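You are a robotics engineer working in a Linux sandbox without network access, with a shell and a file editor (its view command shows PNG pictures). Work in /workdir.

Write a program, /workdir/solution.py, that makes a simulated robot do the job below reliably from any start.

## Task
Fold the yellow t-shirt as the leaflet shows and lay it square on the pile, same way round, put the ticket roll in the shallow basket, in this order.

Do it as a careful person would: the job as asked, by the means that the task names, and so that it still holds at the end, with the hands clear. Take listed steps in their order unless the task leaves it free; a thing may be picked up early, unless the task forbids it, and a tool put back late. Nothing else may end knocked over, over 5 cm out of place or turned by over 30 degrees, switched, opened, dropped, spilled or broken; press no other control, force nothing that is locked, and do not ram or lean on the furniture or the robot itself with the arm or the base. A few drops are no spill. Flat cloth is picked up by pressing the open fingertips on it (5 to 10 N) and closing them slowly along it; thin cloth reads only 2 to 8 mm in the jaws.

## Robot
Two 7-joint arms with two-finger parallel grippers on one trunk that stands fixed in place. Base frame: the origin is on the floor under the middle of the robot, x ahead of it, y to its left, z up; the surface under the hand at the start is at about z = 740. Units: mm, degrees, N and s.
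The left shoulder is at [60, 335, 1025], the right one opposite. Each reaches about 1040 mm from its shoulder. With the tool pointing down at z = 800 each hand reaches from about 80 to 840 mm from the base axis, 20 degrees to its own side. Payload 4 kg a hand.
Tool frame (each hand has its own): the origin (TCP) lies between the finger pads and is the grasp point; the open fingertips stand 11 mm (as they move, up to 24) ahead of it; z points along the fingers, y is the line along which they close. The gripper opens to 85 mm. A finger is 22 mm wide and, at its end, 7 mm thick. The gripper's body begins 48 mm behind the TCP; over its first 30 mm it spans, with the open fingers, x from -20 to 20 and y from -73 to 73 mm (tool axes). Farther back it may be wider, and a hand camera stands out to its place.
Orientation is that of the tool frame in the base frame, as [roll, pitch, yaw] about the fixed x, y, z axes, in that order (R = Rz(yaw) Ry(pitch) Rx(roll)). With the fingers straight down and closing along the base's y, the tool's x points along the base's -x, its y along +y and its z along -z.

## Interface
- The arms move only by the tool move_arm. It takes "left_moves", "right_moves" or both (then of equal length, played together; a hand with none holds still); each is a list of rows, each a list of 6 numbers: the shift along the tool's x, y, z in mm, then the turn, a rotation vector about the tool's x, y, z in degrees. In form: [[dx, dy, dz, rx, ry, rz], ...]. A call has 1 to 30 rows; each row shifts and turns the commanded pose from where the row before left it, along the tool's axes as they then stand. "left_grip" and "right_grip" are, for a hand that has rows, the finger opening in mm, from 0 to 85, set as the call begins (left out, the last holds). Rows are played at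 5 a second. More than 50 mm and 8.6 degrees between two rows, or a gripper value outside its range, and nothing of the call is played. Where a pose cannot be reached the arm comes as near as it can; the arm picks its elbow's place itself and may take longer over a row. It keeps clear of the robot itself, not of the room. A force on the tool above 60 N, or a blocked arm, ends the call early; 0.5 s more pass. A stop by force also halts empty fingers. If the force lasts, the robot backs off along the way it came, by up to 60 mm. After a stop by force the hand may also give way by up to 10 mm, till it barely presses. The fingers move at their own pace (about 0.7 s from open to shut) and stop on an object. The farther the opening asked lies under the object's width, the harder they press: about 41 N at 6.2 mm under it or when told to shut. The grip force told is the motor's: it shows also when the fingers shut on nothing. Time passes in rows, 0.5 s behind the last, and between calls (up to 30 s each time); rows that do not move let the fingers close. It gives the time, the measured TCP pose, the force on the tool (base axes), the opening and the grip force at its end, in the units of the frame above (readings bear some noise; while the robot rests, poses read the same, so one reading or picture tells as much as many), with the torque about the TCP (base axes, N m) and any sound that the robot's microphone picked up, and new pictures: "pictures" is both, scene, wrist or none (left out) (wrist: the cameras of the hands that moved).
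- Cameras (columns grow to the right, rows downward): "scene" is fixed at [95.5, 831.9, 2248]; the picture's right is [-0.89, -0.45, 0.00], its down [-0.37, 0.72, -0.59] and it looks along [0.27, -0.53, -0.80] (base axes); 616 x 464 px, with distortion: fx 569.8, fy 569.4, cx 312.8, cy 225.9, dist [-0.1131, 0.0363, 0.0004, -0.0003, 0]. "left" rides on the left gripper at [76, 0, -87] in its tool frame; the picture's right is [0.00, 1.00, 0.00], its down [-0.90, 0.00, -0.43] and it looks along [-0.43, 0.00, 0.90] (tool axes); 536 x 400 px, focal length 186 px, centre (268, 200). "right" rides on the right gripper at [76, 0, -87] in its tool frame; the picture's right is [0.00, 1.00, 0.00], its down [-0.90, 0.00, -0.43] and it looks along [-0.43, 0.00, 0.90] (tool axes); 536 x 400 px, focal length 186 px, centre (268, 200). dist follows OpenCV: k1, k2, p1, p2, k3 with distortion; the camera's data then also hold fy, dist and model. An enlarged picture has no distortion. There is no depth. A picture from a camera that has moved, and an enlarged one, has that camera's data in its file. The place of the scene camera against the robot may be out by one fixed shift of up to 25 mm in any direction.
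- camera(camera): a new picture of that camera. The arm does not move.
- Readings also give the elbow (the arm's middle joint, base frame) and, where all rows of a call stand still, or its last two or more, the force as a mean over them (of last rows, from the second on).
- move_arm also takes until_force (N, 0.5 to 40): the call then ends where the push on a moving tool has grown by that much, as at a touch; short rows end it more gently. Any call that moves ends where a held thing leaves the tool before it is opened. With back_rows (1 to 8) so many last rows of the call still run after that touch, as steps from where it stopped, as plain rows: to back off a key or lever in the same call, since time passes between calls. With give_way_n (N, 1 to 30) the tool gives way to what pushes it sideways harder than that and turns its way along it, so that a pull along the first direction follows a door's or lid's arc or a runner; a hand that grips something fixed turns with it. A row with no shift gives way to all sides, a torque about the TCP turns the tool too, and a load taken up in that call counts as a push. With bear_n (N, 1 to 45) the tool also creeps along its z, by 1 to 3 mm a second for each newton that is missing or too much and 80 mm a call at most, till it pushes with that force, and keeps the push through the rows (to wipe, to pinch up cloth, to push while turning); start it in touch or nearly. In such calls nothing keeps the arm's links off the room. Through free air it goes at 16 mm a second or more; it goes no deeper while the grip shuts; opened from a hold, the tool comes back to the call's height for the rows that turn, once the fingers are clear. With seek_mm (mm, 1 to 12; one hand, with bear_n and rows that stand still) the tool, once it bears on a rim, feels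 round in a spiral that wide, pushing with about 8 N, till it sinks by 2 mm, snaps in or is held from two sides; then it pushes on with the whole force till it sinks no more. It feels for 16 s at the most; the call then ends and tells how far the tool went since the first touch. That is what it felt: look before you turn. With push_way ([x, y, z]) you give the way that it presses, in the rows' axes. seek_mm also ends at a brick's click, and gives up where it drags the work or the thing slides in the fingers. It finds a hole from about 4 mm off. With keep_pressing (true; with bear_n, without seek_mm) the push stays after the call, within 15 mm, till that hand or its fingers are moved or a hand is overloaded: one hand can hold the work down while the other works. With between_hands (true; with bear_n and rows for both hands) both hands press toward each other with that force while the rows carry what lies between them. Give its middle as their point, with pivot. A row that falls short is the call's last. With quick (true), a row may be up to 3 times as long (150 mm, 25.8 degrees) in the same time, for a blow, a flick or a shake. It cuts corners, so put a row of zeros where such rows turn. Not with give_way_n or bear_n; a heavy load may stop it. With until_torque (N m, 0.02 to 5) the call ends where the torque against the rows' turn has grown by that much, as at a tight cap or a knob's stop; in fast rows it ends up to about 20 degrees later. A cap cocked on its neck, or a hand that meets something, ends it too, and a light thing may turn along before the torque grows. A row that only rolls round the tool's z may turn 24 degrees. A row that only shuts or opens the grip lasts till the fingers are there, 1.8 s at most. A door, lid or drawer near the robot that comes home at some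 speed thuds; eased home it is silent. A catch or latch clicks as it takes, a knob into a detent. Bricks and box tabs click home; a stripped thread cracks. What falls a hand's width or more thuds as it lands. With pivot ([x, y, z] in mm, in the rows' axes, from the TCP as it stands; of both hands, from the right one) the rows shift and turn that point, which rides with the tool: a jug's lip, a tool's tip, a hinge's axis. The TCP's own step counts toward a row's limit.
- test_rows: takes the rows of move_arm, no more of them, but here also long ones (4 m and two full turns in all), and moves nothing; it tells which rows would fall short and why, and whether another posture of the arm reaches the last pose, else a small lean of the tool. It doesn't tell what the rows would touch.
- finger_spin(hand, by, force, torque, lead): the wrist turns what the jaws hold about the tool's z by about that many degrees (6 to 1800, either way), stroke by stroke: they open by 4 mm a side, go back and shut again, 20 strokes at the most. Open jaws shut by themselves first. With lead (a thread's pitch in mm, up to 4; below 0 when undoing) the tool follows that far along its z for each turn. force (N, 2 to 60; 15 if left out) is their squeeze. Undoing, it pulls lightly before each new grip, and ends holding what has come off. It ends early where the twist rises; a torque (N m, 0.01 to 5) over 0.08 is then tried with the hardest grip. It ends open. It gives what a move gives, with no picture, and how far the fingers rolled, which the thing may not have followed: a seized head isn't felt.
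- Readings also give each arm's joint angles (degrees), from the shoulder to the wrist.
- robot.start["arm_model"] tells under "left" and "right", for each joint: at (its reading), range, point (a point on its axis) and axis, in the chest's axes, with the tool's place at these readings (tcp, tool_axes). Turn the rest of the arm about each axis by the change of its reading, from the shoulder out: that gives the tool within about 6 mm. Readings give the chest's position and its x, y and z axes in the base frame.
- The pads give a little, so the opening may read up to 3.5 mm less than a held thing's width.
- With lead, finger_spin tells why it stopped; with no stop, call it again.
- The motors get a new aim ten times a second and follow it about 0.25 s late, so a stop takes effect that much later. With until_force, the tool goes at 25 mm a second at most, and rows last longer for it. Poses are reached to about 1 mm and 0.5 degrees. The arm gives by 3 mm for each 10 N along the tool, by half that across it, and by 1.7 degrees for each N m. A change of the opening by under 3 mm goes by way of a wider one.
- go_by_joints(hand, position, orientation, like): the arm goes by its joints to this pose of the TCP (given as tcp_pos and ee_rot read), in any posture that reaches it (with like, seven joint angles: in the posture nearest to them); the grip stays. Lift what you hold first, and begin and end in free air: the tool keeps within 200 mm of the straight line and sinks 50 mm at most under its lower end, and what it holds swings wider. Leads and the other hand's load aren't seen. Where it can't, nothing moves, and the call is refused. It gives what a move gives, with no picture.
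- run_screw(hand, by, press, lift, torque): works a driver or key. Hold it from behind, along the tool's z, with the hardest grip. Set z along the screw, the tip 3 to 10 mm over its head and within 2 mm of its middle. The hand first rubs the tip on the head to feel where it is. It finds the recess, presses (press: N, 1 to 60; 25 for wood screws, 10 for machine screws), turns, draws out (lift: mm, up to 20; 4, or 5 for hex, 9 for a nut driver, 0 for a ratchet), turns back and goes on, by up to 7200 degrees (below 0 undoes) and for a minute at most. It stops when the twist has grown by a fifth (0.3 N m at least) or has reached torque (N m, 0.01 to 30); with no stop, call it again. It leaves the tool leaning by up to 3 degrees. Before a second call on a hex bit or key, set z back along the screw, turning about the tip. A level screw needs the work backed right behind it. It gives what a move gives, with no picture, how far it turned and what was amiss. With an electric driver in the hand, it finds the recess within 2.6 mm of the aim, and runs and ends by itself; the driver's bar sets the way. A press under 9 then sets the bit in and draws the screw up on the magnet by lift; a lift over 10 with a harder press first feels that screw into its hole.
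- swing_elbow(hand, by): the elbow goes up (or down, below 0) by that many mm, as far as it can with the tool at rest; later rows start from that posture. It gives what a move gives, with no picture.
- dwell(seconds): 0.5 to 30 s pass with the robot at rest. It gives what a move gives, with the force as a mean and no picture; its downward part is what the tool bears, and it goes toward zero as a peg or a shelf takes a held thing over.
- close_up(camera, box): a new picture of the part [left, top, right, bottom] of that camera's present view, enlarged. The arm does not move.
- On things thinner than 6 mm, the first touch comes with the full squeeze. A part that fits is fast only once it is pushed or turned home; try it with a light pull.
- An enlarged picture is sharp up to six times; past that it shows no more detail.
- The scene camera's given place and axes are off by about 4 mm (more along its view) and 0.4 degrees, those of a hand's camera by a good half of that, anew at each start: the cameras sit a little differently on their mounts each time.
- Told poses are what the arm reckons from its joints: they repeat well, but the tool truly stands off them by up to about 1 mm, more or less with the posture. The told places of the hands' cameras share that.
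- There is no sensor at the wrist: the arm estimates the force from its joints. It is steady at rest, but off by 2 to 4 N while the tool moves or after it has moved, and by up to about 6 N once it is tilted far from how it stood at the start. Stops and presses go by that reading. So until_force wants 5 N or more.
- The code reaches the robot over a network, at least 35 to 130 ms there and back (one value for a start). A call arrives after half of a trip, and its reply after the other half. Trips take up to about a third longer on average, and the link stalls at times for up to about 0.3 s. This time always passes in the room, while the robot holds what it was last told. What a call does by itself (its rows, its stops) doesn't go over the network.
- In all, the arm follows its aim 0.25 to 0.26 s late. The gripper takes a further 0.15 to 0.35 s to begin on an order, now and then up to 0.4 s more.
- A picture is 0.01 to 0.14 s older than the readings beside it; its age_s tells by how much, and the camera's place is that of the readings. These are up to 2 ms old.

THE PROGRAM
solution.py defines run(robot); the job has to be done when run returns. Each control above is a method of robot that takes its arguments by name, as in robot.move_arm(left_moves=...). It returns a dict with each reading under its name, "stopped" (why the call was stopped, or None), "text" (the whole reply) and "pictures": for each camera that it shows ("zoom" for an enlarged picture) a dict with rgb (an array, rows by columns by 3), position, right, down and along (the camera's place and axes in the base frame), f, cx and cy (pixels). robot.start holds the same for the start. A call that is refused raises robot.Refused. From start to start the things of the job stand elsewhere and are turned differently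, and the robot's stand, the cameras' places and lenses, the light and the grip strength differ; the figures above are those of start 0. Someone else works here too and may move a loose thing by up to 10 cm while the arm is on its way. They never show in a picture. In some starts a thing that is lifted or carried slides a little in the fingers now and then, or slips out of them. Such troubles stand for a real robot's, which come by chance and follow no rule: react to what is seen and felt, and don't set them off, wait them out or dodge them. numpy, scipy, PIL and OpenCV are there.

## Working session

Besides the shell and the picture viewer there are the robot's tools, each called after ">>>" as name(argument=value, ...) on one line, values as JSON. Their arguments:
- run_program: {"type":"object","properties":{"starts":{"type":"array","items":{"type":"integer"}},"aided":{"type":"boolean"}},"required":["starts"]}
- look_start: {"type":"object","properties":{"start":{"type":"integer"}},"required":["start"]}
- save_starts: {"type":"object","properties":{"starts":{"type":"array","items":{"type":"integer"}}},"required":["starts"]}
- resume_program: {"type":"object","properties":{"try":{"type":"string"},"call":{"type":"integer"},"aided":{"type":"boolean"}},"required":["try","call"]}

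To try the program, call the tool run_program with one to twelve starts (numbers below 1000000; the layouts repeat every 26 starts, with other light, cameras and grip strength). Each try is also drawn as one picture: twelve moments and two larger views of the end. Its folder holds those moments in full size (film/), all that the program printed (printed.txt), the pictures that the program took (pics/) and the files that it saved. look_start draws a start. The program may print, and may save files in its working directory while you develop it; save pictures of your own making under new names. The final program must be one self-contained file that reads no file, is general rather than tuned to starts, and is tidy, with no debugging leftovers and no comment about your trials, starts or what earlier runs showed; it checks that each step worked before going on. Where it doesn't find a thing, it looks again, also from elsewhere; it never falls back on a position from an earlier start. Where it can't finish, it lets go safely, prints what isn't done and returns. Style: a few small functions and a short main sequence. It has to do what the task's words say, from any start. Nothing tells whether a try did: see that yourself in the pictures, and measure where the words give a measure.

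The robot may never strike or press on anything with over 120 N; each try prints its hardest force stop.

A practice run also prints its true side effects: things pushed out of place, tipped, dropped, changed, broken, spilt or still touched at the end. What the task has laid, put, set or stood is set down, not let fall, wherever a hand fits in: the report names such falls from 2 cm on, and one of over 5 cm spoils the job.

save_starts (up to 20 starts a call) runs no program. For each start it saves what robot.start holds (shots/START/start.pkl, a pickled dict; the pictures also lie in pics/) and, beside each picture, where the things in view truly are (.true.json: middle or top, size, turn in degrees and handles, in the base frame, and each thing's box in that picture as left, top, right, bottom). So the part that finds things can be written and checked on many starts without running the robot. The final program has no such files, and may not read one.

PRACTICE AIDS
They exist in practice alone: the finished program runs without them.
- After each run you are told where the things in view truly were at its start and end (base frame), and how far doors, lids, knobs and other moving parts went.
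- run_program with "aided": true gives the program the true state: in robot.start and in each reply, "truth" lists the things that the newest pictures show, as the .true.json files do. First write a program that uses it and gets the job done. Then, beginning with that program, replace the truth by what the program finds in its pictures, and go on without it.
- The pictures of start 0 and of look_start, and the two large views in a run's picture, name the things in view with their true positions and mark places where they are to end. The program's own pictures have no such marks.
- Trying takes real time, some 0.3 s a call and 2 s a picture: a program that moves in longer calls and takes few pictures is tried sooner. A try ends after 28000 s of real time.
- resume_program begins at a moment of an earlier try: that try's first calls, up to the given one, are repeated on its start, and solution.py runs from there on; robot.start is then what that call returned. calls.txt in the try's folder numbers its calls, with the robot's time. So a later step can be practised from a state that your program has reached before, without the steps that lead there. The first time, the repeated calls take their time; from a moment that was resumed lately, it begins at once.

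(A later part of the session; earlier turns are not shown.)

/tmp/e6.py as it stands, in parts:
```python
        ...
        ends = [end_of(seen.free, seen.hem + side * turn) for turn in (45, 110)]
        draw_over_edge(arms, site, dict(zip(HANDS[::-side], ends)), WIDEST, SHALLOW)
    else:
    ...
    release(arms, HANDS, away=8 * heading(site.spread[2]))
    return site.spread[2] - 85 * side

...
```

```bash
cd /workdir; cat src/70_fold.py src/80_roll.py src/90_main.py src/99_dev.py
```

```text
# ---------------------------------------------------------------- folding

FOLDED = np.array([222, 176])
HEM_GAP = 46
PRINT_PLACE = (-4, 0)
BITE = (14, 42, 56)
DESCENT = [(-110, 235), (-82, 158), (19, 55), (88, 14)]


def swing(arms, flights, parts):
    """Carry a flap over, slackly enough not to drag the rest. A flight is a hand's start, end, last height and last lean."""
    stops = []
    for part in parts:
        stop, leans = {}, {}
        for hand, (start, end, height, lean) in flights.items():
            arc = np.linalg.norm(end - start) * min(0.8 * part, 0.36, 0.9 * (1 - part))
            stop[hand] = np.r_[start + part * (end - start), arc + part * height + 3]
            leans[hand] = arms.pose[hand][4:] + min(1.3 * part, 1) * (lean - arms.pose[hand][4:])
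        stops.append(carrying(arms, stop, leans=leans))
    carry(arms, *stops, step=32)


def fold_side(arms, site, seen, frame, side):
    """Fold a side over onto the back by the hem's corner and the middle of the sleeve, which so folds back on itself."""
    near, far = HANDS[::-side]
    cloth = GRID[seen.cloth & seen.known & (site.room > 8) & (GRID[..., 0] > site.edge + 8)]
    along, across = (to_frame(frame, cloth) * [1, side]).T
    middle = np.clip((across[along < 150].max() + 134) / 2, 150, 180)
    best = np.argmin(along + 3 * abs(across - middle) + 20 * np.maximum(sample(seen.outside, cloth) + 12, 0))
    sleeve, hem, outward = cloth[best], corner_of(cloth, frame[2], side, (16, 5)), frame[2] + 90 * side
    log("## fold_side", frame, side, middle, to_frame(frame, [sleeve, hem]).ravel())  # DEV
    pinch(arms, {near: (sleeve, outward - 18 * side), far: (hem, outward)})
    ends = to_table(frame, [(along[best], side * (FOLDED[1] + 30 - across[best])), (to_frame(frame, hem)[0], side * HEM_GAP / 2)])
    swing(arms, {near: (sleeve, ends[0], 14, (8, 40 * side)), far: (hem, ends[1], 10, (0, 40 * side))}, (0.2, 0.45, 0.6, 0.8, 1))
    release(arms, HANDS, away=-26 * heading(outward))


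def inspect(arms, site, facing, shortest, longest):
    """The rectangle of the folded cloth, pointing about this way, if it is square, of the right width and of such a length."""
    seen = site.look(arms)
    box = square_in(seen.cloth, facing)
    note("box", seen, box=box, bulge=round(box.bulge), dent=round(box.dent))  # DEV
    if not (shortest < box.size[0] < longest and abs(box.size[1] - FOLDED[1]) < 22 and box.bulge < 24 and box.dent < 32):
        raise Mishap("a fold did not come out square")
    return box


def fold_sides(arms, site, seen, body):
    """Fold one side in, then the other, and give the rectangle of the strip that is left."""
    frame = body.frame
    fold_side(arms, site, seen, frame, 1)
    seen = site.look(arms)
    rim = to_frame(frame, rim_of(seen.cloth))
    slope, offset = np.polyfit(*rim[(abs(rim[:, 0] - 310) < 80) & (rim[:, 1] < 0)].T, 1)
    frame = np.r_[to_table(frame, (0, offset + body.width / 2)), frame[2] + angle_of((1, slope))]
    rim = to_frame(frame, rim_of(seen.cloth))
    surplus = np.median(rim[(abs(rim[:, 0] - 220) < 60) & (rim[:, 1] > 0), 1]) - FOLDED[1] / 2
    note("side", seen, fit=(surplus, frame))  # DEV
    if abs(surplus) > 28 or abs(slope) > 0.2:
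        raise Mishap("the first side did not fold over")
    fold_side(arms, site, seen, frame, -1)
    return inspect(arms, site, frame[2], 300, LENGTH + 25)


def far_points(site, box, inset):
    """Where the hands take the far edge of folded cloth: on the two flaps, this far in from it."""
    along, across = to_frame(box.frame, GRID[box.cloth & (site.room > 16)]).T
    end = across[along > box.size[0] / 2 - 35]
    middle, half = (end.max() + end.min()) / 2, max(np.ptp(end) / 2 - 28, 60)
    return {hand: to_table(box.frame, (along[abs(across - y) < 4].max() - inset, y))
            for hand, y in zip(HANDS, [middle + half, middle - half])}


def collar_beyond(arms, crease):
    """How far the collar lies from the crease, as seen past the fingers while they hold the hem over it."""
    along, across = np.moveaxis(to_frame(crease, GRID), -1, 0)
    window = (abs(across) < 80) & (abs(along + FOLDED[0]) < 60)
    cloth = np.any([plan(arms.picture(hand), 4, lowest=1).yellow for hand in HANDS], 0)
    cloth = grow(grow(cloth & window, -3), 3)
    return -np.sort(along[cloth])[20] if area(cloth) > 400 else FOLDED[0]


def fold_hem(arms, site, strip):
    """Fold the hem up to the collar, first drawing that onto the table if it hangs over. Gives the rectangle of the result."""
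    facing, points = strip.frame[2], far_points(site, strip, 12)
    collar = to_table(strip.frame, (strip.size[0] / 2 - LENGTH, 0))
    pinch(arms, {hand: (point, facing) for hand, point in points.items()}, width=40, layers=3, leans=APART)
    if pull := max(site.edge + 20 - collar[0], 0):
        carry(arms, carrying(arms, {hand: np.r_[point + 0.55 * pull * heading(facing), pull + 15] for hand, point in points.items()}))
    crease = np.r_[collar + (pull + FOLDED[0]) * heading(facing), facing]

    def flights(slid):
        held = {hand: to_frame(crease, point) + [pull, 0] for hand, point in points.items()}
        return {hand: (*to_table(crease, [(slid + along, across), (slid + 41 - along, across)]), 28, (30, -10 * SIDE[hand]))
                for hand, (along, across) in held.items()}
    swing(arms, flights(0), (0.3, 0.45, 0.6, 0.72))
    slid = FOLDED[0] - collar_beyond(arms, crease)
    log("## slid", slid, "pull", pull)  # DEV
    swing(arms, flights(slid), (0.86, 1))
    release(arms, HANDS, away=-22 * heading(facing))
    return inspect(arms, site, facing, FOLDED[0] - 26, FOLDED[0] + 18)


def take_by_fold(arms, site, folded, leans):
    """Pinch the fold with both hands, and again with a wider bite until they hold all of its layers."""
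    points = far_points(site, folded, BITE[0])
    for width in BITE[1:]:
        release(arms, HANDS)
        pinch(arms, {hand: (point, folded.frame[2]) for hand, point in points.items()}, width, layers=5, leans=leans, either_way=False)
        if min(arms.width(hand) for hand in HANDS) > 3.8:
            break


def lay_on_pile(arms, site, folded):
    """Lift the shirt by its fold and draw it onto the pile collar first, which turns it over."""
    site.pile = locate(arms, "right", find_pile, "pile", site.pile)
    arms.relief = site.relief()
    pile, facing = site.pile.frame, folded.frame[2]
    far = np.linalg.norm(pile[:2] - SHOULDER["left"][:2]) > 1030
    leans = {"left": (0, -45 if far else -27), "right": (0, 0)}
    take_by_fold(arms, site, folded, leans)
    middle, span, _ = line_of(arms)
    lift = [abreast(middle - back * heading(facing), height, span, facing) for back, height in [(50, 90), (110, 275)]]
    descent = [abreast(to_table(pile, (along, 0)), PILE_HEIGHT + height, span, pile[2] - 180) for along, height in DESCENT]
    turns, tipped = dict.fromkeys(HANDS, wrap(pile[2] - 180 - facing)), {hand: np.add(lean, (15, 0)) for hand, lean in leans.items()}
    carry(arms, *[carrying(arms, stop, leans=leans) for stop in lift], *[carrying(arms, stop, turns, tipped) for stop in descent], step=32)
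    release(arms, HANDS, away=20 * heading(pile[2]))


def view_pile(arms, site):
    """The point of the shirt that stands out farthest over the pile, by how much, and whether its print is up and in the middle."""
    pile = site.pile
    arms.stand({**hover("left", (500, site.centre[1] + 170)), **hover("right", pile.frame, 290)})
    picture = arms.picture("right", corners_of(pile, 55))
    view = plan(picture, PILE_HEIGHT + 20)
    cloth = max(blobs(view.yellow, 500), key=lambda patch: area(patch & draw(corners_of(pile))))
    points, printed = (to_frame(pile.frame, GRID[mask]) for mask in (cloth, cloth & view.pink))
    overhangs = (abs(points) - PILE_SIZE / 2).max(1)
    DEV.seen = dict(views=[view], pictures=[picture])  # DEV
    note("pile", SimpleNamespace(cloth=cloth), pile=pile, overhang=round(overhangs.max()), printed=(len(printed) * 4, None), at=printed.mean(0), ext=np.percentile(points, [0, 5, 95, 100], axis=0).T.ravel())  # DEV
    return points[overhangs.argmax()], overhangs.max(), area(cloth & view.pink) > 1200 and abs(printed.mean(0) - PRINT_PLACE).max() < 20


def push_in(arms, site, point):
    """With the sides of the open fingers, push cloth that stands out at this point of the pile's frame back to the pile's edge."""
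    rim = np.clip(point, -PILE_SIZE / 2, PILE_SIZE / 2)
    frame = np.r_[to_table(site.pile.frame, rim), site.pile.frame[2] + angle_of(point - rim)]
    pose = choose({"right": options("right", [*to_table(frame, (55, 0)), PILE_HEIGHT], frame[2] + 180 * np.arange(-3, 3), level=True)})
    path = [shifted(pose, *(-inward * heading(frame[2])), z=rise) for inward, rise in [(0, -12), (32, -8), (47, 6), (20, 10)]]
    arms.move(raised(pose, 90), opening=40)
    arms.relief = site.relief(without=[site.pile])
    arms.move(*path, raised(path[-1], 70), step=20)
    arms.relief = site.relief()


def square_on_pile(arms, site):
    """Push in what stands out over the pile. Tells whether the shirt then lies neatly on it."""
    point, overhang, centred = view_pile(arms, site)
    for _ in range(4):
        if 12 < overhang < 40:
            push_in(arms, site, point)
            point, overhang, centred = view_pile(arms, site)
    return overhang < 19 and centred


def fold_and_stack(arms, site):
    """Spread, fold and stack the shirt, beginning again whenever a step has not worked."""
    on_pile = False
    for attempt in range(10):
        try:
            if on_pile:
                take_off_pile(arms, site)
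            folded = fold_hem(arms, site, fold_sides(arms, site, *spread_out(arms, site, attempt)))
            lay_on_pile(arms, site, folded)
            if square_on_pile(arms, site):
                return
            on_pile = True
        except Mishap as mishap:
            log("!! MISHAP", mishap)  # DEV
            on_pile = isinstance(mishap, NotOnTable)
            lower(arms, site)
    raise Trouble("the shirt did not come out neatly folded")

# ---------------------------------------------------------------- the ticket roll

ROLL_GRASP_HEIGHT = 10


def reaching(hand, point, lean):
    """A pose with the finger pads round a roll at this point, leaning by so much, if possible away from the shoulder."""
    for swivel in (0, 15, -15, 30, -30, 45, -45, 60, -60):
        yaw = angle_of(point - SHOULDER[hand][:2]) + swivel
        pose = {hand: np.r_[point + 12 * np.sin(np.radians(lean)) * heading(yaw), ROLL_GRASP_HEIGHT, yaw, lean * heading(yaw)]}
        if arm_shape(hand, np.array([pose[hand], raised(pose, 100)[hand]]))[0].max() < 6:
            return pose
    return None


def route(site):
    """The hand that takes the roll to the basket, and its poses at the roll, halfway and at the basket."""
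    roll, basket = site.roll.frame[:2], site.basket.frame[:2]
    halfway = np.array([site.centre[0] + 40, 0.75 * roll[1] + 0.25 * basket[1]])
    for lean in range(24, 58, 3):
        for hand in HANDS[::-1]:
            if all(poses := [reaching(hand, point, lean) for point in (roll, halfway, basket)]):
                return hand, poses
    raise Trouble("no hand reaches both the ticket roll and the basket")


def set_down(arms, place):
    """Lower the roll until it touches. False if it met something higher up than the table or the basket's floor."""
    arms.move(shifted(place, z=-3), step=5, until_force=6)
    return all(arms.pose[hand][2] < pose[2] + 14 for hand, pose in place.items())


def move_roll(arms, hand, grasp, halfway, place):
    """Carry the roll low over the table and set it down in the basket, or halfway if the basket's rim is in the way."""
    def held():
        return abs(arms.width(hand) - ROLL_WIDTH) < 6

    arms.move(raised(grasp, 110), shifted(grasp, z=30), opening=80)
    if arms.move(grasp, step=5, until_force=8):
        arms.grip([hand], ROLL_WIDTH - 8)
    if held() and arms.move(shifted(grasp, z=20), *[raised(pose, 85) for pose in (grasp, halfway, place)], shifted(place, z=70)):
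        if not set_down(arms, place) and held():
            arms.move(raised(place, 85), raised(halfway, 85))
            set_down(arms, halfway)
    elif held():
        set_down(arms, shifted({hand: arms.pose[hand]}, z=ROLL_GRASP_HEIGHT - arms.pose[hand][2]))
    arms.grip([hand], 80)
    arms.move(shifted({hand: arms.pose[hand]}, z=35), raised({hand: arms.pose[hand]}, 100))


def put_roll_away(arms, site):
    """Put the roll in the basket, looking afresh each time, until it is seen lying there."""
    for _ in range(6):
        site.roll = site.roll or search(arms, "right", find_roll, "ticket roll", site.pile.frame[:2] + [150, 0])
        hand = route(site)[0]
        other = OTHER[hand]
        arms.stand(hover(other, (430, 620 * SIDE[other])))
        site.basket = locate(arms, hand, find_basket, "basket", site.basket)
        if (inside := find_roll(site.basket.picture)) and np.all(abs(to_frame(site.basket.frame, inside.frame[:2])) < BASKET_SIZE / 2):
            return
        site.roll = locate(arms, hand, find_roll, "ticket roll", site.roll)
        log("## roll", site.roll.frame, site.roll.size)  # DEV
        arms.relief = site.relief(without=[site.roll, site.basket])
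        if route(site)[0] == hand:
            move_roll(arms, hand, *route(site)[1])
    raise Trouble("the ticket roll could not be put in the basket")


# ---------------------------------------------------------------- the job

def run(robot):
    arms, site = Arms(robot), None
    undone = ["the shirt is not folded on the pile", "the ticket roll is not in the basket"]
    try:
        site = Site(arms)
        take_from_basket(arms, site)
        fold_and_stack(arms, site)
        undone.pop(0)
        put_roll_away(arms, site)
    except (Trouble, robot.Refused) as trouble:
        log(traceback.format_exc())  # DEV
        print(f"Not done: {' and '.join(undone)} ({trouble}).")
        with suppress(Trouble, robot.Refused):
            if site:
                lower(arms, site)
            arms.stand({hand: hover(hand, (470, 335 * SIDE[hand]))[hand] for hand in HANDS})


# ================= development only
import os, pickle, time, sys, traceback
np.set_printoptions(precision=1, suppress=True, linewidth=200)
DEV = SimpleNamespace(n=0, t0=time.time(), site=None, k=0, maxlooks=99, bare=0, maxbare=9, lifted=0, limit=4200)
def log(*a): print(*a, file=open('log.txt', 'a'))
def show(name, seen, lines=(), pts=()):
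    a, b = (seen.views + seen.views)[:2]; w = (a.seen * 1. + b.seen)[..., None]
    im = ((a.rgb * 1. + b.rgb) / np.maximum(w, 1)).astype('u1')[:, :, ::-1]
    im = cv2.resize(np.clip(im * (170 / max(np.percentile(im[a.seen], 75), 1)), 0, 255).astype('u1'), None, fx=2, fy=2)
    P = lambda p: np.round(np.asarray(p) - ORIGIN + .5).astype(np.int32)
    for c in cv2.findContours(seen.cloth.astype('u1'), 0, 1)[0]: cv2.polylines(im, [c * 2], True, (0, 0, 0), 1)
    for l, c in lines: cv2.polylines(im, [P(l)], True, c, 1)
    for p in pts: cv2.circle(im, tuple(map(int, P(p))), 4, (255, 0, 255), -1)
    c = GRID[seen.cloth].mean(0); y = int(np.clip(c[1] + 1000, 330, 1670)); x = int(DEV.site.edge - 200)
    cv2.imwrite(name + '.png', im[y - 330:y + 330, x:x + 520].transpose(1, 0, 2)[::-1, ::-1])
def note(name, seen, **k):
    seen.__dict__.update(DEV.seen); DEV.k += 1; n = f'n{DEV.n:03d}_{name}'; lines = []
    if 'hem' in k: k['hem'] = k['hem'] and f"{DEV.amiss:.0f}@{k['hem']:.0f}"; DEV.bare += 1
    log('##', n, 'area', area(seen.cloth), 'up' * bool(getattr(seen, 'face_up', 0)), {a: (round(b[0], 3), b[1]) if isinstance(b, tuple) else (b.frame, b.size) if hasattr(b, 'frame') else b for a, b in k.items()})
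    for (a, b), c in zip(k.items(), [(0, 200, 0), (0, 0, 255), (255, 0, 0)]):
        if isinstance(b, tuple) and b[1] is not None: lines += [(to_table(b[1], OUTLINE), c)]
        elif hasattr(b, 'frame'): lines.append((corners_of(b), c))
    show(n, seen, lines)
    pickle.dump(dict(pictures=seen.pictures, k=k, site={a: getattr(DEV.site, a) for a in ('basket', 'pile', 'roll', 'edge', 'leaflet')}), open(n + '.pkl', 'wb'))
    if DEV.k >= DEV.maxlooks or (name == 'bare' and not k['hem'] and DEV.bare >= DEV.maxbare): raise StopIteration
_update = Site.update
def update(self):
    DEV.site = self; _update(self)
    log('## site', self.basket.frame, self.pile.frame, self.pile.size, self.roll and self.roll.frame, self.edge, self.leaflet, 'spread', self.spread)
Site.update = update
def load_site(f):
    d = pickle.load(open(f, 'rb')); s = Site.__new__(Site); s.__dict__.update(d['site']); s.update(); return s, d
def resume(robot, f):
    r = robot.camera(camera='left'); p = dict(r['pictures']); r = robot.camera(camera='right'); p.update(r['pictures']); robot.start = {**robot.dwell(seconds=0.5), 'pictures': p}
    arms = Arms(robot); site, _ = load_site('/workdir/runs/' + f); arms.relief = site.relief(); return arms, site
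def snap(arms, name):
    ims = [arms.picture(h)['rgb'][90:400, 100:436, ::-1] for h in HANDS]
    cv2.imwrite(f'n{DEV.n:03d}_{name}.png', np.hstack(ims))
def ticket(n):
    for i in range(99):
        try: os.mkdir(f'/tmp/tk_{n}_{i}'); return i
        except FileExistsError: pass
class Rec:
    def __init__(s, r): s.r = r; s.start = r.start; s.Refused = r.Refused
    def __getattr__(s, name):
        def f(**k):
            if time.time() - DEV.t0 > DEV.limit: raise StopIteration
            n = getattr(s.r, name)(**k); DEV.n += 1
            who = '>'.join(x.name for x in traceback.extract_stack()[-5:-1] if x.name not in ('move', 'run', 'picture', '<module>'))
            if name == 'move_arm':
                log(f"{DEV.n} [{time.time()-DEV.t0:.0f}|{n['clock']}] {who}", *[f"{h[0]}{np.round(n[h+'_tcp_pos']).astype(int)}{np.round(DEV.arms_measure(n, h)[3:]).astype(int)} F{np.round(n[h+'_ft_force']).astype(int)} w{n[h+'_grip_width']}" for h in HANDS if h + '_moves' in k], n['stopped'] or '', f'GUARD {DEV.lifted:.0f}' * bool(DEV.lifted),
                    *['!! ' + l[:200] for l in n['text'].split('\n') if not l.startswith(('left_', 'right_', 'clock', 'chest')) and 'joints allow' not in l and l])
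            DEV.lifted = 0
            print(DEV.n, *[np.round(n[h + k]).astype(int).tolist() for h in HANDS for k in ('_joint angles', '_elbow') if h + k in n], file=open('joints.txt', 'a'))
            for t in n.get('truth', []):
                if t['name'] == 'yellow t-shirt' and t['own_corners'] != getattr(DEV, 'tc', 0): DEV.tc = t['own_corners']; log('   truth', np.array(t['own_corners'], int).tolist(), t['neck'], t['lies_open'], t['top_z'], t.get('size'))
                if t['name'] == 'folded yellow t-shirt' and t['centre'][2] > 760 and t['centre'] != getattr(DEV, 'tp', 0): DEV.tp = t['centre']; log('   piletop', t['centre'])
            return n
        return f
def _measure(n, h):
    a = Arms.__new__(Arms); a.reply = n; return a.measured(h)
DEV.arms_measure = _measure
_run = run
def run(robot):
    if robot.start['clock'] > 0 and 'experiment' not in globals(): return print(time.ctime())
    log('## began', time.ctime())
    try: (experiment if 'experiment' in globals() else _run)(Rec(robot))
    except StopIteration: pass
    except Exception: log(traceback.format_exc()); print(traceback.format_exc()[-400:])
```

```bash
cd /workdir; cp -r src /tmp/src_v9; cat dev/ed.py; sed -i 's/HANDS\[::-side\], ends/HANDS[::side], ends/; s/return site.spread\[2\] - 85 \* side/return site.spread[2] + 85 * side/' /tmp/e6.py; python3 /tmp/e6.py; diff -r /tmp/src_v9 src | head -120; cat dev/mock.py | head -120; cat dev/mockhooks.py
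```

```text
def sub(f,a,b,n=1):
    f='/workdir/src/'+f if '/' not in f else f
    s=open(f).read(); assert a in s,(f,a); open(f,'w').write(s.replace(a,b) if n==0 else s.replace(a,b,n))
def cut(f,a,b,new):
    f='/workdir/src/'+f if '/' not in f else f
    s=open(f).read(); i=s.index(a); j=s.index(b,i+1) if b else len(s); open(f,'w').write(s[:i]+new+s[j:])
diff -r /tmp/src_v9/50_site.py src/50_site.py
12,14c12,16
<     """Look for a thing from over a place, then from elsewhere until it shows."""
<     for x, y, ahead in [(0, 0, 6), (60, 0, 25), (0, 220, 10), (0, -220, 10), (60, 220, 30), (60, -220, 30), (0, 400 * SIDE[hand], 10)]:
<         arms.stand(hover(hand, np.add(near, [x, y]), ahead=ahead))
---
>     """Look for a thing from over a place, then from elsewhere over the table until it shows."""
>     beyond = max(SIDE[hand] * arms.pose[OTHER[hand]][1] + 280, -160)
>     elsewhere = [(x, SIDE[hand] * y) for x in (420, 660) for y in (-150, 100, 350, 600, 800) if y > beyond]
>     for place in [near, *sorted(elsewhere, key=lambda place: np.linalg.norm(place - near))]:
>         arms.stand(hover(hand, place, ahead=np.clip((place[0] - 400) / 12, 0, 20)))
80c82
<         """The shirt on the table as the cameras of the free hands see it."""
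---
>         """The shirt on the table as the cameras of the free hands see it; notes too if the basket has been moved."""
83a86,91
>         basket = find_basket(arms.picture(hands[0]))
>         if basket and np.linalg.norm(basket.frame[:2] - self.basket.frame[:2]) > 18:
>             log("!! basket moved", basket.frame)  # DEV
>             self.basket = basket
>             self.update()
>             arms.relief = self.relief()
diff -r /tmp/src_v9/60_spread.py src/60_spread.py
1c1,2
< PINCH_WIDTH, PINCH_HEIGHT, PINCH_FORCE, THINNEST = 32, -2.0, 9.0, 1.0
---
> PINCH_WIDTH, PINCH_HEIGHT, PINCH_FORCE = 32, -2.0, 9.0
> THINNEST, THICKEST = 0.6, 14
35c36
<     return arms.opening[hand] == 0 and arms.width(hand) > THINNEST
---
>     return arms.opening[hand] == 0 and THINNEST < arms.width(hand) < THICKEST
89,90c90,91
<         room = np.minimum(sample(site.room, points), points[:, 0] - site.edge)
<         return np.sum(np.maximum(50 - room, 0) ** 2) + frame[2] ** 2 + 3 * np.linalg.norm(frame[:2] - site.centre)
---
>         room = np.minimum(sample(site.room, points), points[:, 0] - site.edge - 40)
>         return np.sum(np.maximum(50 - room, 0) ** 2) + frame[2] ** 2 + 3 * np.linalg.norm(frame[:2] - [site.edge + 210, site.centre[1]])
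196c197
<     for _ in range(3):
---
>     for _ in range(2):
207c208
<     """Lay the shirt face down, hem away; if the arms would cross for that, lay it by one side, which is a step toward it."""
---
>     """Lay the shirt face down, hem away; if the arms would cross for that, by one side first. Gives the way the hem then points."""
210,211c211,212
<     if abs(facing) > 115:
<         side = -1 if seen.hem > 0 else 1
---
>     side = 0 if abs(facing) <= 115 else -1 if seen.hem > 0 else 1
>     if side:
215c216
<         corners = [corner_of(seen.free, seen.hem, side, (4, 16)) for side in ((-1, 1) if face_up else (1, -1))]
---
>         corners = [corner_of(seen.free, seen.hem, each, (4, 16)) for each in ((-1, 1) if face_up else (1, -1))]
217a219
>     return site.spread[2] + 85 * side
"""Kinematic mock: real arm model, ideal shirt drawn as flat polygons. usage: mock.py start [...]"""
import sys,os,json,time; sys.path[:0]=['/workdir','/workdir/dev']
import numpy as np,cv2,kin,solution as S
from scipy.spatial.transform import Rotation as Rot
from scipy.spatial.distance import cdist
LAY={3:((510,346,-100),(439,-361,173),(749,-233),290,(722,60,10)),4:((556,362,-83),(541,-403,175),(775,-379),390,(840,0,0)),7:((495,340,-86),(431,-496,184),(773,-465),290,(720,30,14)),0:((460,148,-102),(451,-505,196),(785,-459),290,(654,-108,-10)),1:((486,384,-90),(489,-315,188),(735,-332),290,(750,60,6)),
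5:((523,93,-121),(541,-553,210),(743,-547),340,(800,-200,0)),6:((629,359,-117),(582,-335,183),(780,-265),390,(844,78,12)),8:((540,227,-89),(481,-388,215),(705,-381),290,(756,-95,5)),
9:((459,107,-97),(458,-502,168),(563,-680),290,(750,-190,-10)),12:((627,152,-55),(570,-680,190),(779,-462),390,(860,-230,0)),15:((399,735,-106),(392,-100,188),(719,-46),240,(642,391,-5)),
17:((464,391,-108),(430,-425,180),(617,-170),290,(711,90,2)),18:((488,194,-112),(435,-590,184),(756,-443),290,(729,-166,2)),19:((481,459,-99),(464,-292,157),(748,-164),290,(713,166,16)),21:((454,466,-62),(441,-305,186),(634,-263),290,(672,111,2))}
def rect(f,a,b): return S.to_table(np.array(f,float),np.array([[1,1],[1,-1],[-1,-1],[-1,1]])*[a/2,b/2])
def disc(c,r): return np.array([c+r*S.heading(a) for a in range(0,360,20)])
class Mock(kin.Dry):
    def __init__(s,i):
        s.L=LAY[i]; s.shirt=None; s.gap=1e9; s.bad=[]; s.roll=np.array(s.L[2],float); s.extra=[]; super().__init__(i)
        for h in S.HANDS: s.start['pictures'][h]=s.render(h)
    def read(s,text=''):
        d=super().read(text); pts=[]
        for h,a in s.arm.items():
            d[h+'_ft_force']=[0,0,0]
        if len(s.bad)>1: raise StopIteration
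        if text: s.bad.append(text.strip()+f'@{S.DEV.n+1}')
        return d
    def move_arm(s,**k):
        hs=[h for h in S.HANDS if h+'_moves' in k]; n=len(k[hs[0]+'_moves']); assert 0<n<=30
        for h in hs:
            r=np.array(k[h+'_moves']); q=3 if k.get('quick') else 1; assert len(r)==n and np.linalg.norm(r[:,:3],axis=1).max()<=50*q and np.linalg.norm(r[:,3:],axis=1).max()<=8.6*q,(np.linalg.norm(r[:,:3],axis=1).max(),np.linalg.norm(r[:,3:],axis=1).max())
        json.dumps(k)
        for i in range(n):
            d=super().move_arm(**{**k,**{h+'_moves':k[h+'_moves'][i:i+1] for h in hs}}); s.t-=.7
            pts=[]
            for h,a in s.arm.items():
                p,R,P,_=a.fk(a.q); t=p+24*R[:,2]
                pts.append([t-b*R[:,2] for b in(15,70,130,200,270,334)]+[t-115*R[:,2]+75*R[:,0],t-185*R[:,2]+55*R[:,0]]+[P[5]+f*(P[3]-P[5]) for f in(.25,.5,.75,1)]+[P[3]+f*(P[1]-P[3]) for f in(.2,.4,.6)])
            g=(cdist(*pts)-S.GIRTH-S.GIRTH[:,None]).min()
            if g<s.gap and s.shirt is not None: s.gap=g; s.gapat=S.DEV.n+1
            if d['text']: break
            if 'until_force' in k and len(hs)==2 and np.linalg.norm(np.subtract(d['left_tcp_pos'],d['right_tcp_pos']))>s.taut: d['stopped']='force'; break
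        s.t+=.7
        return d
    def render(s,h,box=None):
        a=s.arm[h]; p,R,_,_=a.fk(a.q); c=dict(position=p+R@[76,0,-87],right=R[:,1],down=R@[-.9025,0,-.4307],along=R@[-.4307,0,.9025],f=185.6,cx=268.,cy=200.)
        if box:
            assert box[2]>box[0]+8 and box[3]>box[1]+8
            k=min(536/(box[2]-box[0]),400/(box[3]-box[1])); c.update(f=185.6*k,cx=268+k*(268-(box[0]+box[2])/2),cy=200+k*(200-(box[1]+box[3])/2))
        im=np.full((400,536,3),80,'u1')
        def poly(P,z,col):
            d=np.c_[P,np.full(len(P),740+z)]-c['position']; w=np.maximum(d@c['along'],20)
            cv2.fillPoly(im,[(np.c_[d@c['right']/w*c['f']+c['cx']-.5,d@c['down']/w*c['f']+c['cy']-.5]*16).astype('i4')],col,shift=4)
        B,P,r,e,l=s.L; Y=(180,140,30); K=(200,90,120)
        for x in range(e+50,e+700,100):
            for y in range(int(P[1])-250,B[1]+200,100): poly(rect((x,y,0),100,100),0,(180,178,170))
        for y in(-133,0,133): poly(rect(np.r_[S.to_table(np.array(l,float),(44,y)),l[2]],60,50),68,Y)
        poly(rect(B,236,206),60,(40,70,130)); poly(disc(s.roll,26),26,K)
        for f,z in [(P,36)]+s.extra:
            poly(rect(f,218,180),z,Y); poly(disc(S.to_table(np.array(f,float),(18,0)),30),z,K); poly(rect(np.r_[S.to_table(np.array(f,float),(65,0)),f[2]],30,8),z,(220,220,220))
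        if s.shirt is None: poly(disc(np.array(B[:2]),65),20,Y); poly(disc(S.to_table(np.array(B,float),(-75,-12)),22),20,Y)
        else:
            for q in s.shirt: poly(np.maximum(q,[e,-9999]),4,Y)
            if s.stitch is not None: poly(S.to_table(s.stitch,[(415,-150),(415,150),(418,150),(418,-150)]),4,(120,95,20))
        c['rgb']=im; return c
    def camera(s,camera): return {**s.read(),'pictures':{camera:s.render(camera)}}
    def close_up(s,camera,box): return {**s.read(),'pictures':{'zoom':s.render(camera,box)}}
os.makedirs('/tmp/mock'+os.environ.get('M',''),exist_ok=True); os.chdir('/tmp/mock'+os.environ.get('M',''))
orig={}
def after(name,fn):
    if not hasattr(S,name): return
    f=orig.setdefault(name,getattr(S,name))
    def g(*a,**k): r=f(*a,**k); fn(*a,**k); return r
    setattr(S,name,g)
for i in map(int,sys.argv[1:] or LAY):
    os.system('rm -f log.txt n*.png n*.pkl'); m=Mock(i); S.DEV.n=S.DEV.k=S.DEV.bare=0; m.stage=0; m.taut=490
    exec(open('/workdir/dev/mockhooks.py').read())
    t=time.process_time(); S.run(m); os.system(f'cp log.txt /tmp/mocklog{i}.txt'); print(i,'calls',S.DEV.n,'time',round(m.t),'gap',round(m.gap),'@',m.gapat,m.bad,'spread',S.DEV.site.spread,'cpu',round(time.process_time()-t))
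def h_trail(arms,site,hand,*a):
    e=arms.pose[hand][:2]; m.shirt=[S.to_table(np.r_[e,S.angle_of(site.centre-e)],[(-10,0),(100,70),(200,80),(390,0),(200,-60),(80,-50)])]
def h_lay(arms,site,*a):
    m.stage+=1; m.taut=320; f=np.r_[S.line_of(arms)[0],site.spread[2]]; m.stitch=None
    if m.stage==1: m.shirt=[S.to_table(f,[(10,190),(10,-190),(-120,-140),(-270,-70),(-200,100)])]
    elif m.stage==2:
        g=np.r_[S.to_table(f,(110,0)),f[2]+180]; m.shirt=[S.to_table(g,np.maximum(S.OUTLINE,[100,-999]))]; m.stitch=g
    elif m.stage==-2:
        g=np.r_[0,0,f[2]-102.5]; g[:2]=S.to_table(f,(12,-168))-S.to_table(g,(430,156)); m.shirt=[S.to_table(g,S.OUTLINE)]; m.stitch=g
    else: m.frame=site.spread+[-5,3,1]; m.shirt=[S.to_table(m.frame,S.OUTLINE)]
after('trail',h_trail); after('draw_over_edge',h_lay); m.stitch=None

def h_side(arms,site,seen,frame,side):
    m.frame=frame; m.shirt=[S.to_table(frame,np.minimum(S.OUTLINE,[999,90]))] if side==1 else [rect(np.r_[S.to_table(frame,(212,0)),frame[2]],424,180)]
def h_fold(arms,flights,parts):
    if len(parts)==2: m.shirt=[rect(np.r_[S.to_table(m.crease,(-105,0)),m.crease[2]],218,180)]
def h_pile(*a): m.shirt=[]; m.extra=[(np.r_[S.to_table(np.array(m.L[1],float),(-18,0)),m.L[1][2]],62)]
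def h_roll(arms,hand,*a): m.roll=a[-1][hand][:2]
after('fold_side',h_side); after('swing',h_fold); after('lay_on_pile',h_pile); after('move_roll',h_roll)
S.collar_beyond=lambda a,c:setattr(m,"crease",c) or 214
if 'resume(' in open('/workdir/exp.py').read() and hasattr(S,'experiment'): m.shirt=[S.to_table(np.array([290,11,15.4]),S.OUTLINE)]
```

```bash
cd /workdir; ls runs | tail -20; cat sm; for r in runs/031_*; do echo == $r; grep -E "^## n.*(box|pile)|MISHAP|slid" $r/log.txt | cut -c1-260; done
```

```text
023_start21
023_start5
024_start12
025_start12
026_start12
027_start26
027_start3
027_start38
027_start4
027_start41
027_start7
028_start38
029_start38
030_start38
031_start10
031_start11
031_start13
031_start14
031_start29
031_start67
#!/bin/bash
# sm RUN [width]: summary of events
for d in /workdir/runs/$1*; do echo; echo -n "== ${d##*_}: "; grep -e '^## n' -e MISHAP -e '!! ' -e Error -e '^## span' $d/log.txt | grep -v -e 'as much as was asked' -e 'stops so far' | sed "s/array//g; s/np.float[0-9]*//g; s/area [0-9.]*//; s/[(){}']//g; s/  */ /g; s/\[ /[/g; s/ *, */,/g; s/^## //; s/^\([0-9]*\) \[[0-9|.]*\] \([a-z_>]*\) .*!!/\1 \2/; s/\([0-9]\)\.[0-9]*/\1/g; s/hand out of reach,approached as far as the arm can://; s/pile: .*overhang/over/; s/,ext.*//; s/^span \([0-9]*\).*/s\1/; s/box: \[[^]]*\],//; s/fit: \([-0-9]*\),.*/\1/; s/hem: //; s/printed: //; s/,None//; s/bulge: /b/; s/dent: /d/; s/^n//; s/_bare//" | cut -c1-${2:-110} | tr '\n' '|'; done; echo
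== runs/031_start10
!! MISHAP the cloth slipped or the hands were stopped
!! MISHAP the hem does not show
== runs/031_start11
## n081_box area 67420.0  {'box': (array([463.7, -10.3,   2.5]), array([393.1, 171.7])), 'bulge': 11, 'dent': 12}
## slid 0.29503408809299003 pull 77.58318984359778
## n096_box area 39044.0  {'box': (array([423.5,  -7.5,   2.9]), array([221.5, 175. ])), 'bulge': 13, 'dent': 10}
## n107_pile area 41588.0  {'pile': (array([ 484.4, -317.4,  189.5]), array([219.7, 182.8])), 'overhang': 11, 'printed': (1808, None), 'at': array([  3.3, -21.7]), 'ext': array([-120.8,  -98.1,  104.1,  119.2, -101.8,  -86.3,   78.7,   95.8])}
!! MISHAP the hem does not show
== runs/031_start13
## n072_box area 68768.0  {'box': (array([475.4, -12.5,   2.7]), array([400.2, 171.8])), 'bulge': 21, 'dent': 12}
## slid 10.257171495690613 pull 66.24919071416585
## n087_box area 38756.0  {'box': (array([430.6, -11.5,   3.4]), array([218.7, 175.9])), 'bulge': 10, 'dent': 9}
## n100_pile area 38880.0  {'pile': (array([ 424.4, -368. ,  181.2]), array([214.4, 178.7])), 'overhang': 9, 'printed': (1724, None), 'at': array([-3.6, -6.7]), 'ext': array([-116.7,  -96.1,  102.8,  118.8,  -93.7,  -82.7,   74.3,   87. ])}
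== runs/031_start14
## n082_box area 74396.0  {'box': (array([516.1, -73.2,   6.6]), array([421.9, 174.4])), 'bulge': 14, 'dent': 12}
## slid 4.459522667012266 pull 11.509813876350222
## n097_box area 39036.0  {'box': (array([423.7, -85.2,  11.2]), array([216.8, 179. ])), 'bulge': 12, 'dent': 14}
## n109_pile area 42032.0  {'pile': (array([ 436., -420.,  180.]), array([217., 181.])), 'overhang': 17, 'printed': (1788, None), 'at': array([ 13.1, -30.5]), 'ext': array([-124.,  -96.,  104.,  116., -108.,  -92.,   78.,   94.])}
## n113_pile area 41652.0  {'pile': (array([ 436., -420.,  180.]), array([217., 181.])), 'overhang': 13, 'printed': (1680, None), 'at': array([ 13.2, -29. ]), 'ext': array([-122.,  -96.,  104.,  116., -104.,  -90.,   78.,   94.])}
## n117_pile area 41600.0  {'pile': (array([ 436., -420.,  180.]), array([217., 181.])), 'overhang': 14, 'printed': (1660, None), 'at': array([ 13.1, -28.9]), 'ext': array([-124.,  -96.,  104.,  116., -104.,  -90.,   78.,   94.])}
## n121_pile area 41748.0  {'pile': (array([ 436., -420.,  180.]), array([217., 181.])), 'overhang': 14, 'printed': (1688, None), 'at': array([ 13. , -28.6]), 'ext': array([-124.,  -96.,  104.,  116., -104.,  -90.,   78.,   94.])}
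## n125_pile area 41772.0  {'pile': (array([ 436., -420.,  180.]), array([217., 181.])), 'overhang': 14, 'printed': (1700, None), 'at': array([ 12.9, -28.8]), 'ext': array([-124.,  -96.,  104.,  116., -104.,  -90.,   78.,   94.])}
!! MISHAP the cloth slipped or the hands were stopped
!! MISHAP the cloth slipped or the hands were stopped
!! MISHAP the cloth slipped or the hands were stopped
!! MISHAP the cloth slipped or the hands were stopped
!! MISHAP the cloth slipped or the hands were stopped
== runs/031_start29
## n085_box area 64496.0  {'box': (array([495.7, -19. ,   8.2]), array([407.5, 157.3])), 'bulge': 12, 'dent': 15}
## slid 20.27775766168122 pull 32.27675859766913
## n100_box area 35048.0  {'box': (array([421.2, -30.6,  10.1]), array([213.7, 163.5])), 'bulge': 11, 'dent': 15}
## n113_pile area 36660.0  {'pile': (array([ 435.5, -359.7,  174. ]), array([217.7, 181.2])), 'overhang': 15, 'printed': (1852, None), 'at': array([10.6, 13.4]), 'ext': array([-102.4,  -82.8,  111.4,  125.3,  -95. ,  -80.6,   71.1,   81.5])}
## n117_pile area 36648.0  {'pile': (array([ 435.5, -359.7,  174. ]), array([217.7, 181.2])), 'overhang': 14, 'printed': (1868, None), 'at': array([10.1, 13.1]), 'ext': array([-102.4,  -83. ,  111. ,  123.7,  -94.8,  -80.6,   71.2,   82.6])}
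## n121_pile area 36628.0  {'pile': (array([ 435.5, -359.7,  174. ]), array([217.7, 181.2])), 'overhang': 14, 'printed': (1872, None), 'at': array([10.3, 13. ]), 'ext': array([-102.4,  -82.7,  111.2,  123.5,  -94.8,  -80.6,   71.3,   82.6])}
## n125_pile area 36624.0  {'pile': (array([ 435.5, -359.7,  174. ]), array([217.7, 181.2])), 'overhang': 14, 'printed': (1880, None), 'at': array([10.1, 12.9]), 'ext': array([-102.4,  -83. ,  110.8,  123.5,  -94.8,  -80.6,   71.3,   82.6])}
## n129_pile area 36672.0  {'pile': (array([ 435.5, -359.7,  174. ]), array([217.7, 181.2])), 'overhang': 14, 'printed': (1884, None), 'at': array([ 9.9, 13. ]), 'ext': array([-102.6,  -83. ,  111. ,  123.5,  -94.8,  -80.6,   71.4,   82.6])}
== runs/031_start67
## n075_box area 67304.0  {'box': (array([413.8, 254.2,  -3.2]), array([394.5, 170.7])), 'bulge': 16, 'dent': 14}
## slid 6.261100435683517 pull 78.5409639600195
## n091_box area 37932.0  {'box': (array([372.8, 266.1,  -2.2]), array([216.8, 174.1])), 'bulge': 13, 'dent': 12}
## n105_pile area 40188.0  {'pile': (array([388.7, -99.1, 189.5]), array([219. , 180.9])), 'overhang': 15, 'printed': (1760, None), 'at': array([ 6.4, -9.8]), 'ext': array([-117.9,  -95.5,  109.3,  125.4,  -88. ,  -77.1,   80.4,   99.8])}
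## n109_pile area 40220.0  {'pile': (array([388.7, -99.1, 189.5]), array([219. , 180.9])), 'overhang': 15, 'printed': (1736, None), 'at': array([ 6.3, -9.8]), 'ext': array([-117.9,  -95.5,  109.4,  125.4,  -88.3,  -77.1,   80.4,   99.8])}
## n113_pile area 40272.0  {'pile': (array([388.7, -99.1, 189.5]), array([219. , 180.9])), 'overhang': 16, 'printed': (1792, None), 'at': array([ 6.5, -9.8]), 'ext': array([-117.9,  -95.5,  110. ,  126.1,  -88.3,  -77.1,   80.4,   99.8])}
## n117_pile area 40340.0  {'pile': (array([388.7, -99.1, 189.5]), array([219. , 180.9])), 'overhang': 16, 'printed': (1788, None), 'at': array([  6.7, -10.1]), 'ext': array([-117.9,  -95.5,  110.3,  126.4,  -88.3,  -77.1,   80.3,   99.8])}
## n121_pile area 40364.0  {'pile': (array([388.7, -99.1, 189.5]), array([219. , 180.9])), 'overhang': 16, 'printed': (1768, None), 'at': array([ 6.4, -9.7]), 'ext': array([-117.9,  -95.2,  110.3,  126.4,  -88. ,  -76.8,   80.7,   99.8])}
```

```bash
cd /workdir; ls runs/031_start13 | grep -v '^n[0-9]'; cat runs/031_start13/printed.txt | tail -5; grep -n -A25 '^## roll' runs/031_start13/log.txt | cut -c1-220 | head -50; tail -22 runs/031_start13/calls.txt | cut -c1-200
```

```text
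calls.txt
film
film.png
joints.txt
log.txt
pics
printed.txt
solution.py
Not done: the ticket roll is not in the basket (the ticket roll was not found).
153:## roll [ 772. -385.  -90.] [55. 53.]
154-106 [1692|220.6] put_roll_away>move_roll r[ 767 -385  805][-4 24 -2] F[ 0  2 -1] w80.0  
155-107 [1694|222.8] put_roll_away>move_roll r[ 768 -385  786][-4 24 -2] F[-1  0  1] w80.0 stopped in row 7 (right hand): the force on the tool changed by as much as was asked; the commanded pose now lies on the row's li
156-108 [1696|223.8] put_roll_away>move_roll>grip r[ 768 -385  786][-4 24 -2] F[0 1 0] w80.0  
157-109 [1698|225.1] put_roll_away>move_roll r[ 748 -384  885][-4 24 -2] F[ 0  2 -3] w80.0  
158-110 [1699|226.6] put_roll_away>stand l[ 367  622 1114][0 0 0] F[-1 -2  0] w84.9  
159-111 [1704|231.2] put_roll_away>locate>stand r[ 388  363 1043][ 0 12 23] F[ 1  1 -2] w84.9  
160-113 [1709|236.7] put_roll_away>locate>stand r[ 705 -381 1053][ 0  6 -1] F[ 2  1 -2] w84.9  
161-115 [1712|238.5] put_roll_away>locate>stand r[ 703 -324 1053][ 0  6 -1] F[ 0 -1  0] w84.9  
162:## roll [ 769. -326.    0.] [55. 53.]
163-117 [1716|240.9] put_roll_away>move_roll r[ 764 -325  801][ 1 24  0] F[ 1  0 -2] w80.0  
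164-118 [1718|242.9] put_roll_away>move_roll r[ 764 -326  771][ 1 24  0] F[ 1  0 -1] w80.0  
165-119 [1719|244.4] put_roll_away>move_roll>grip r[ 764 -326  771][ 1 24  0] F[ 1  1 -1] w53.9  
166-120 [1725|248.8] put_roll_away>move_roll r[465 122 852][50 15 17] F[ 0  0 -2] w44.0 stopped in row 19 (right hand): the held thing left the tool; the commanded pose is now the measured one  !! stopped in row 19 (righ
167-121 [1726|250.4] put_roll_away>move_roll>grip r[468 119 853][50 15 17] F[ 0  0 -1] w80.0  
168-122 [1728|251.5] put_roll_away>move_roll r[461 118 953][50 15 17] F[ 0  1 -1] w80.0  
169-123 [1729|252.3] put_roll_away>stand l[ 367  621 1115][0 0 0] F[0 1 1] w84.9  
170-124 [1731|255.1] put_roll_away>locate>stand r[ 392  359 1052][ 0 12 24] F[-1  1 -1] w84.9  
171-126 [1736|260.1] put_roll_away>locate>stand r[ 701 -328 1055][0 6 0] F[-2  0 -2] w84.9  
172-128 [1739|262.0] locate>search>stand r[ 699 -330 1114][ 0 12  0] F[-1  0 -2] w84.9  
173-130 [1741|263.1] locate>search>stand r[ 754 -331 1114][ 0 24  0] F[ 1  1 -1] w84.9  
174-132 [1744|265.1] locate>search>stand r[ 697 -110 1113][ 0 18  0] F[ 1 -2 -1] w84.9  
175-134 [1748|267.8] locate>search>stand r[ 696 -548 1114][ 0 15 -3] F[ 1  0 -2] w84.9  
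176-136 [1753|271.3] locate>search>stand r[ 753 -111 1112][-1 30  0] F[-1  1 -2] w84.9  
177-138 [1756|274.9] locate>search>stand r[ 751 -549 1113][-1 30  0] F[ 1 -1 -2] w84.9  
178-140 [1759|276.7] locate>search>stand r[ 692 -724 1113][  0  24 -12] F[ 1  1 -2] w84.9  
179-Traceback (most recent call last):
180-  File "solution.py", line 1128, in run
181-    put_roll_away(arms, site)
182-    ~~~~~~~~~~~~~^^^^^^^^^^^^
183-  File "solution.py", line 1110, in put_roll_away
184-    site.roll = locate(arms, hand, find_roll, "ticket roll", site.roll)
185-                ~~~~~~^^^^^^^^^^^^^^^^^^^^^^^^^^^^^^^^^^^^^^^^^^^^^^^^^
186-  File "solution.py", line 550, in locate
187-    box = found or search(arms, hand, find, name, place)
121 250.4 s move_arm
122 251.5 s move_arm
123 252.3 s move_arm
124 255.1 s move_arm
125 255.1 s close_up
126 260.1 s move_arm
127 260.1 s close_up
128 262.0 s move_arm
129 262.0 s camera
130 263.1 s move_arm
131 263.2 s camera
132 265.1 s move_arm
133 265.1 s camera
134 267.8 s move_arm
135 267.9 s camera
136 271.3 s move_arm
137 271.4 s camera
138 274.9 s move_arm
139 274.9 s camera
140 276.7 s move_arm
141 276.8 s camera
142 279.7 s move_arm
```

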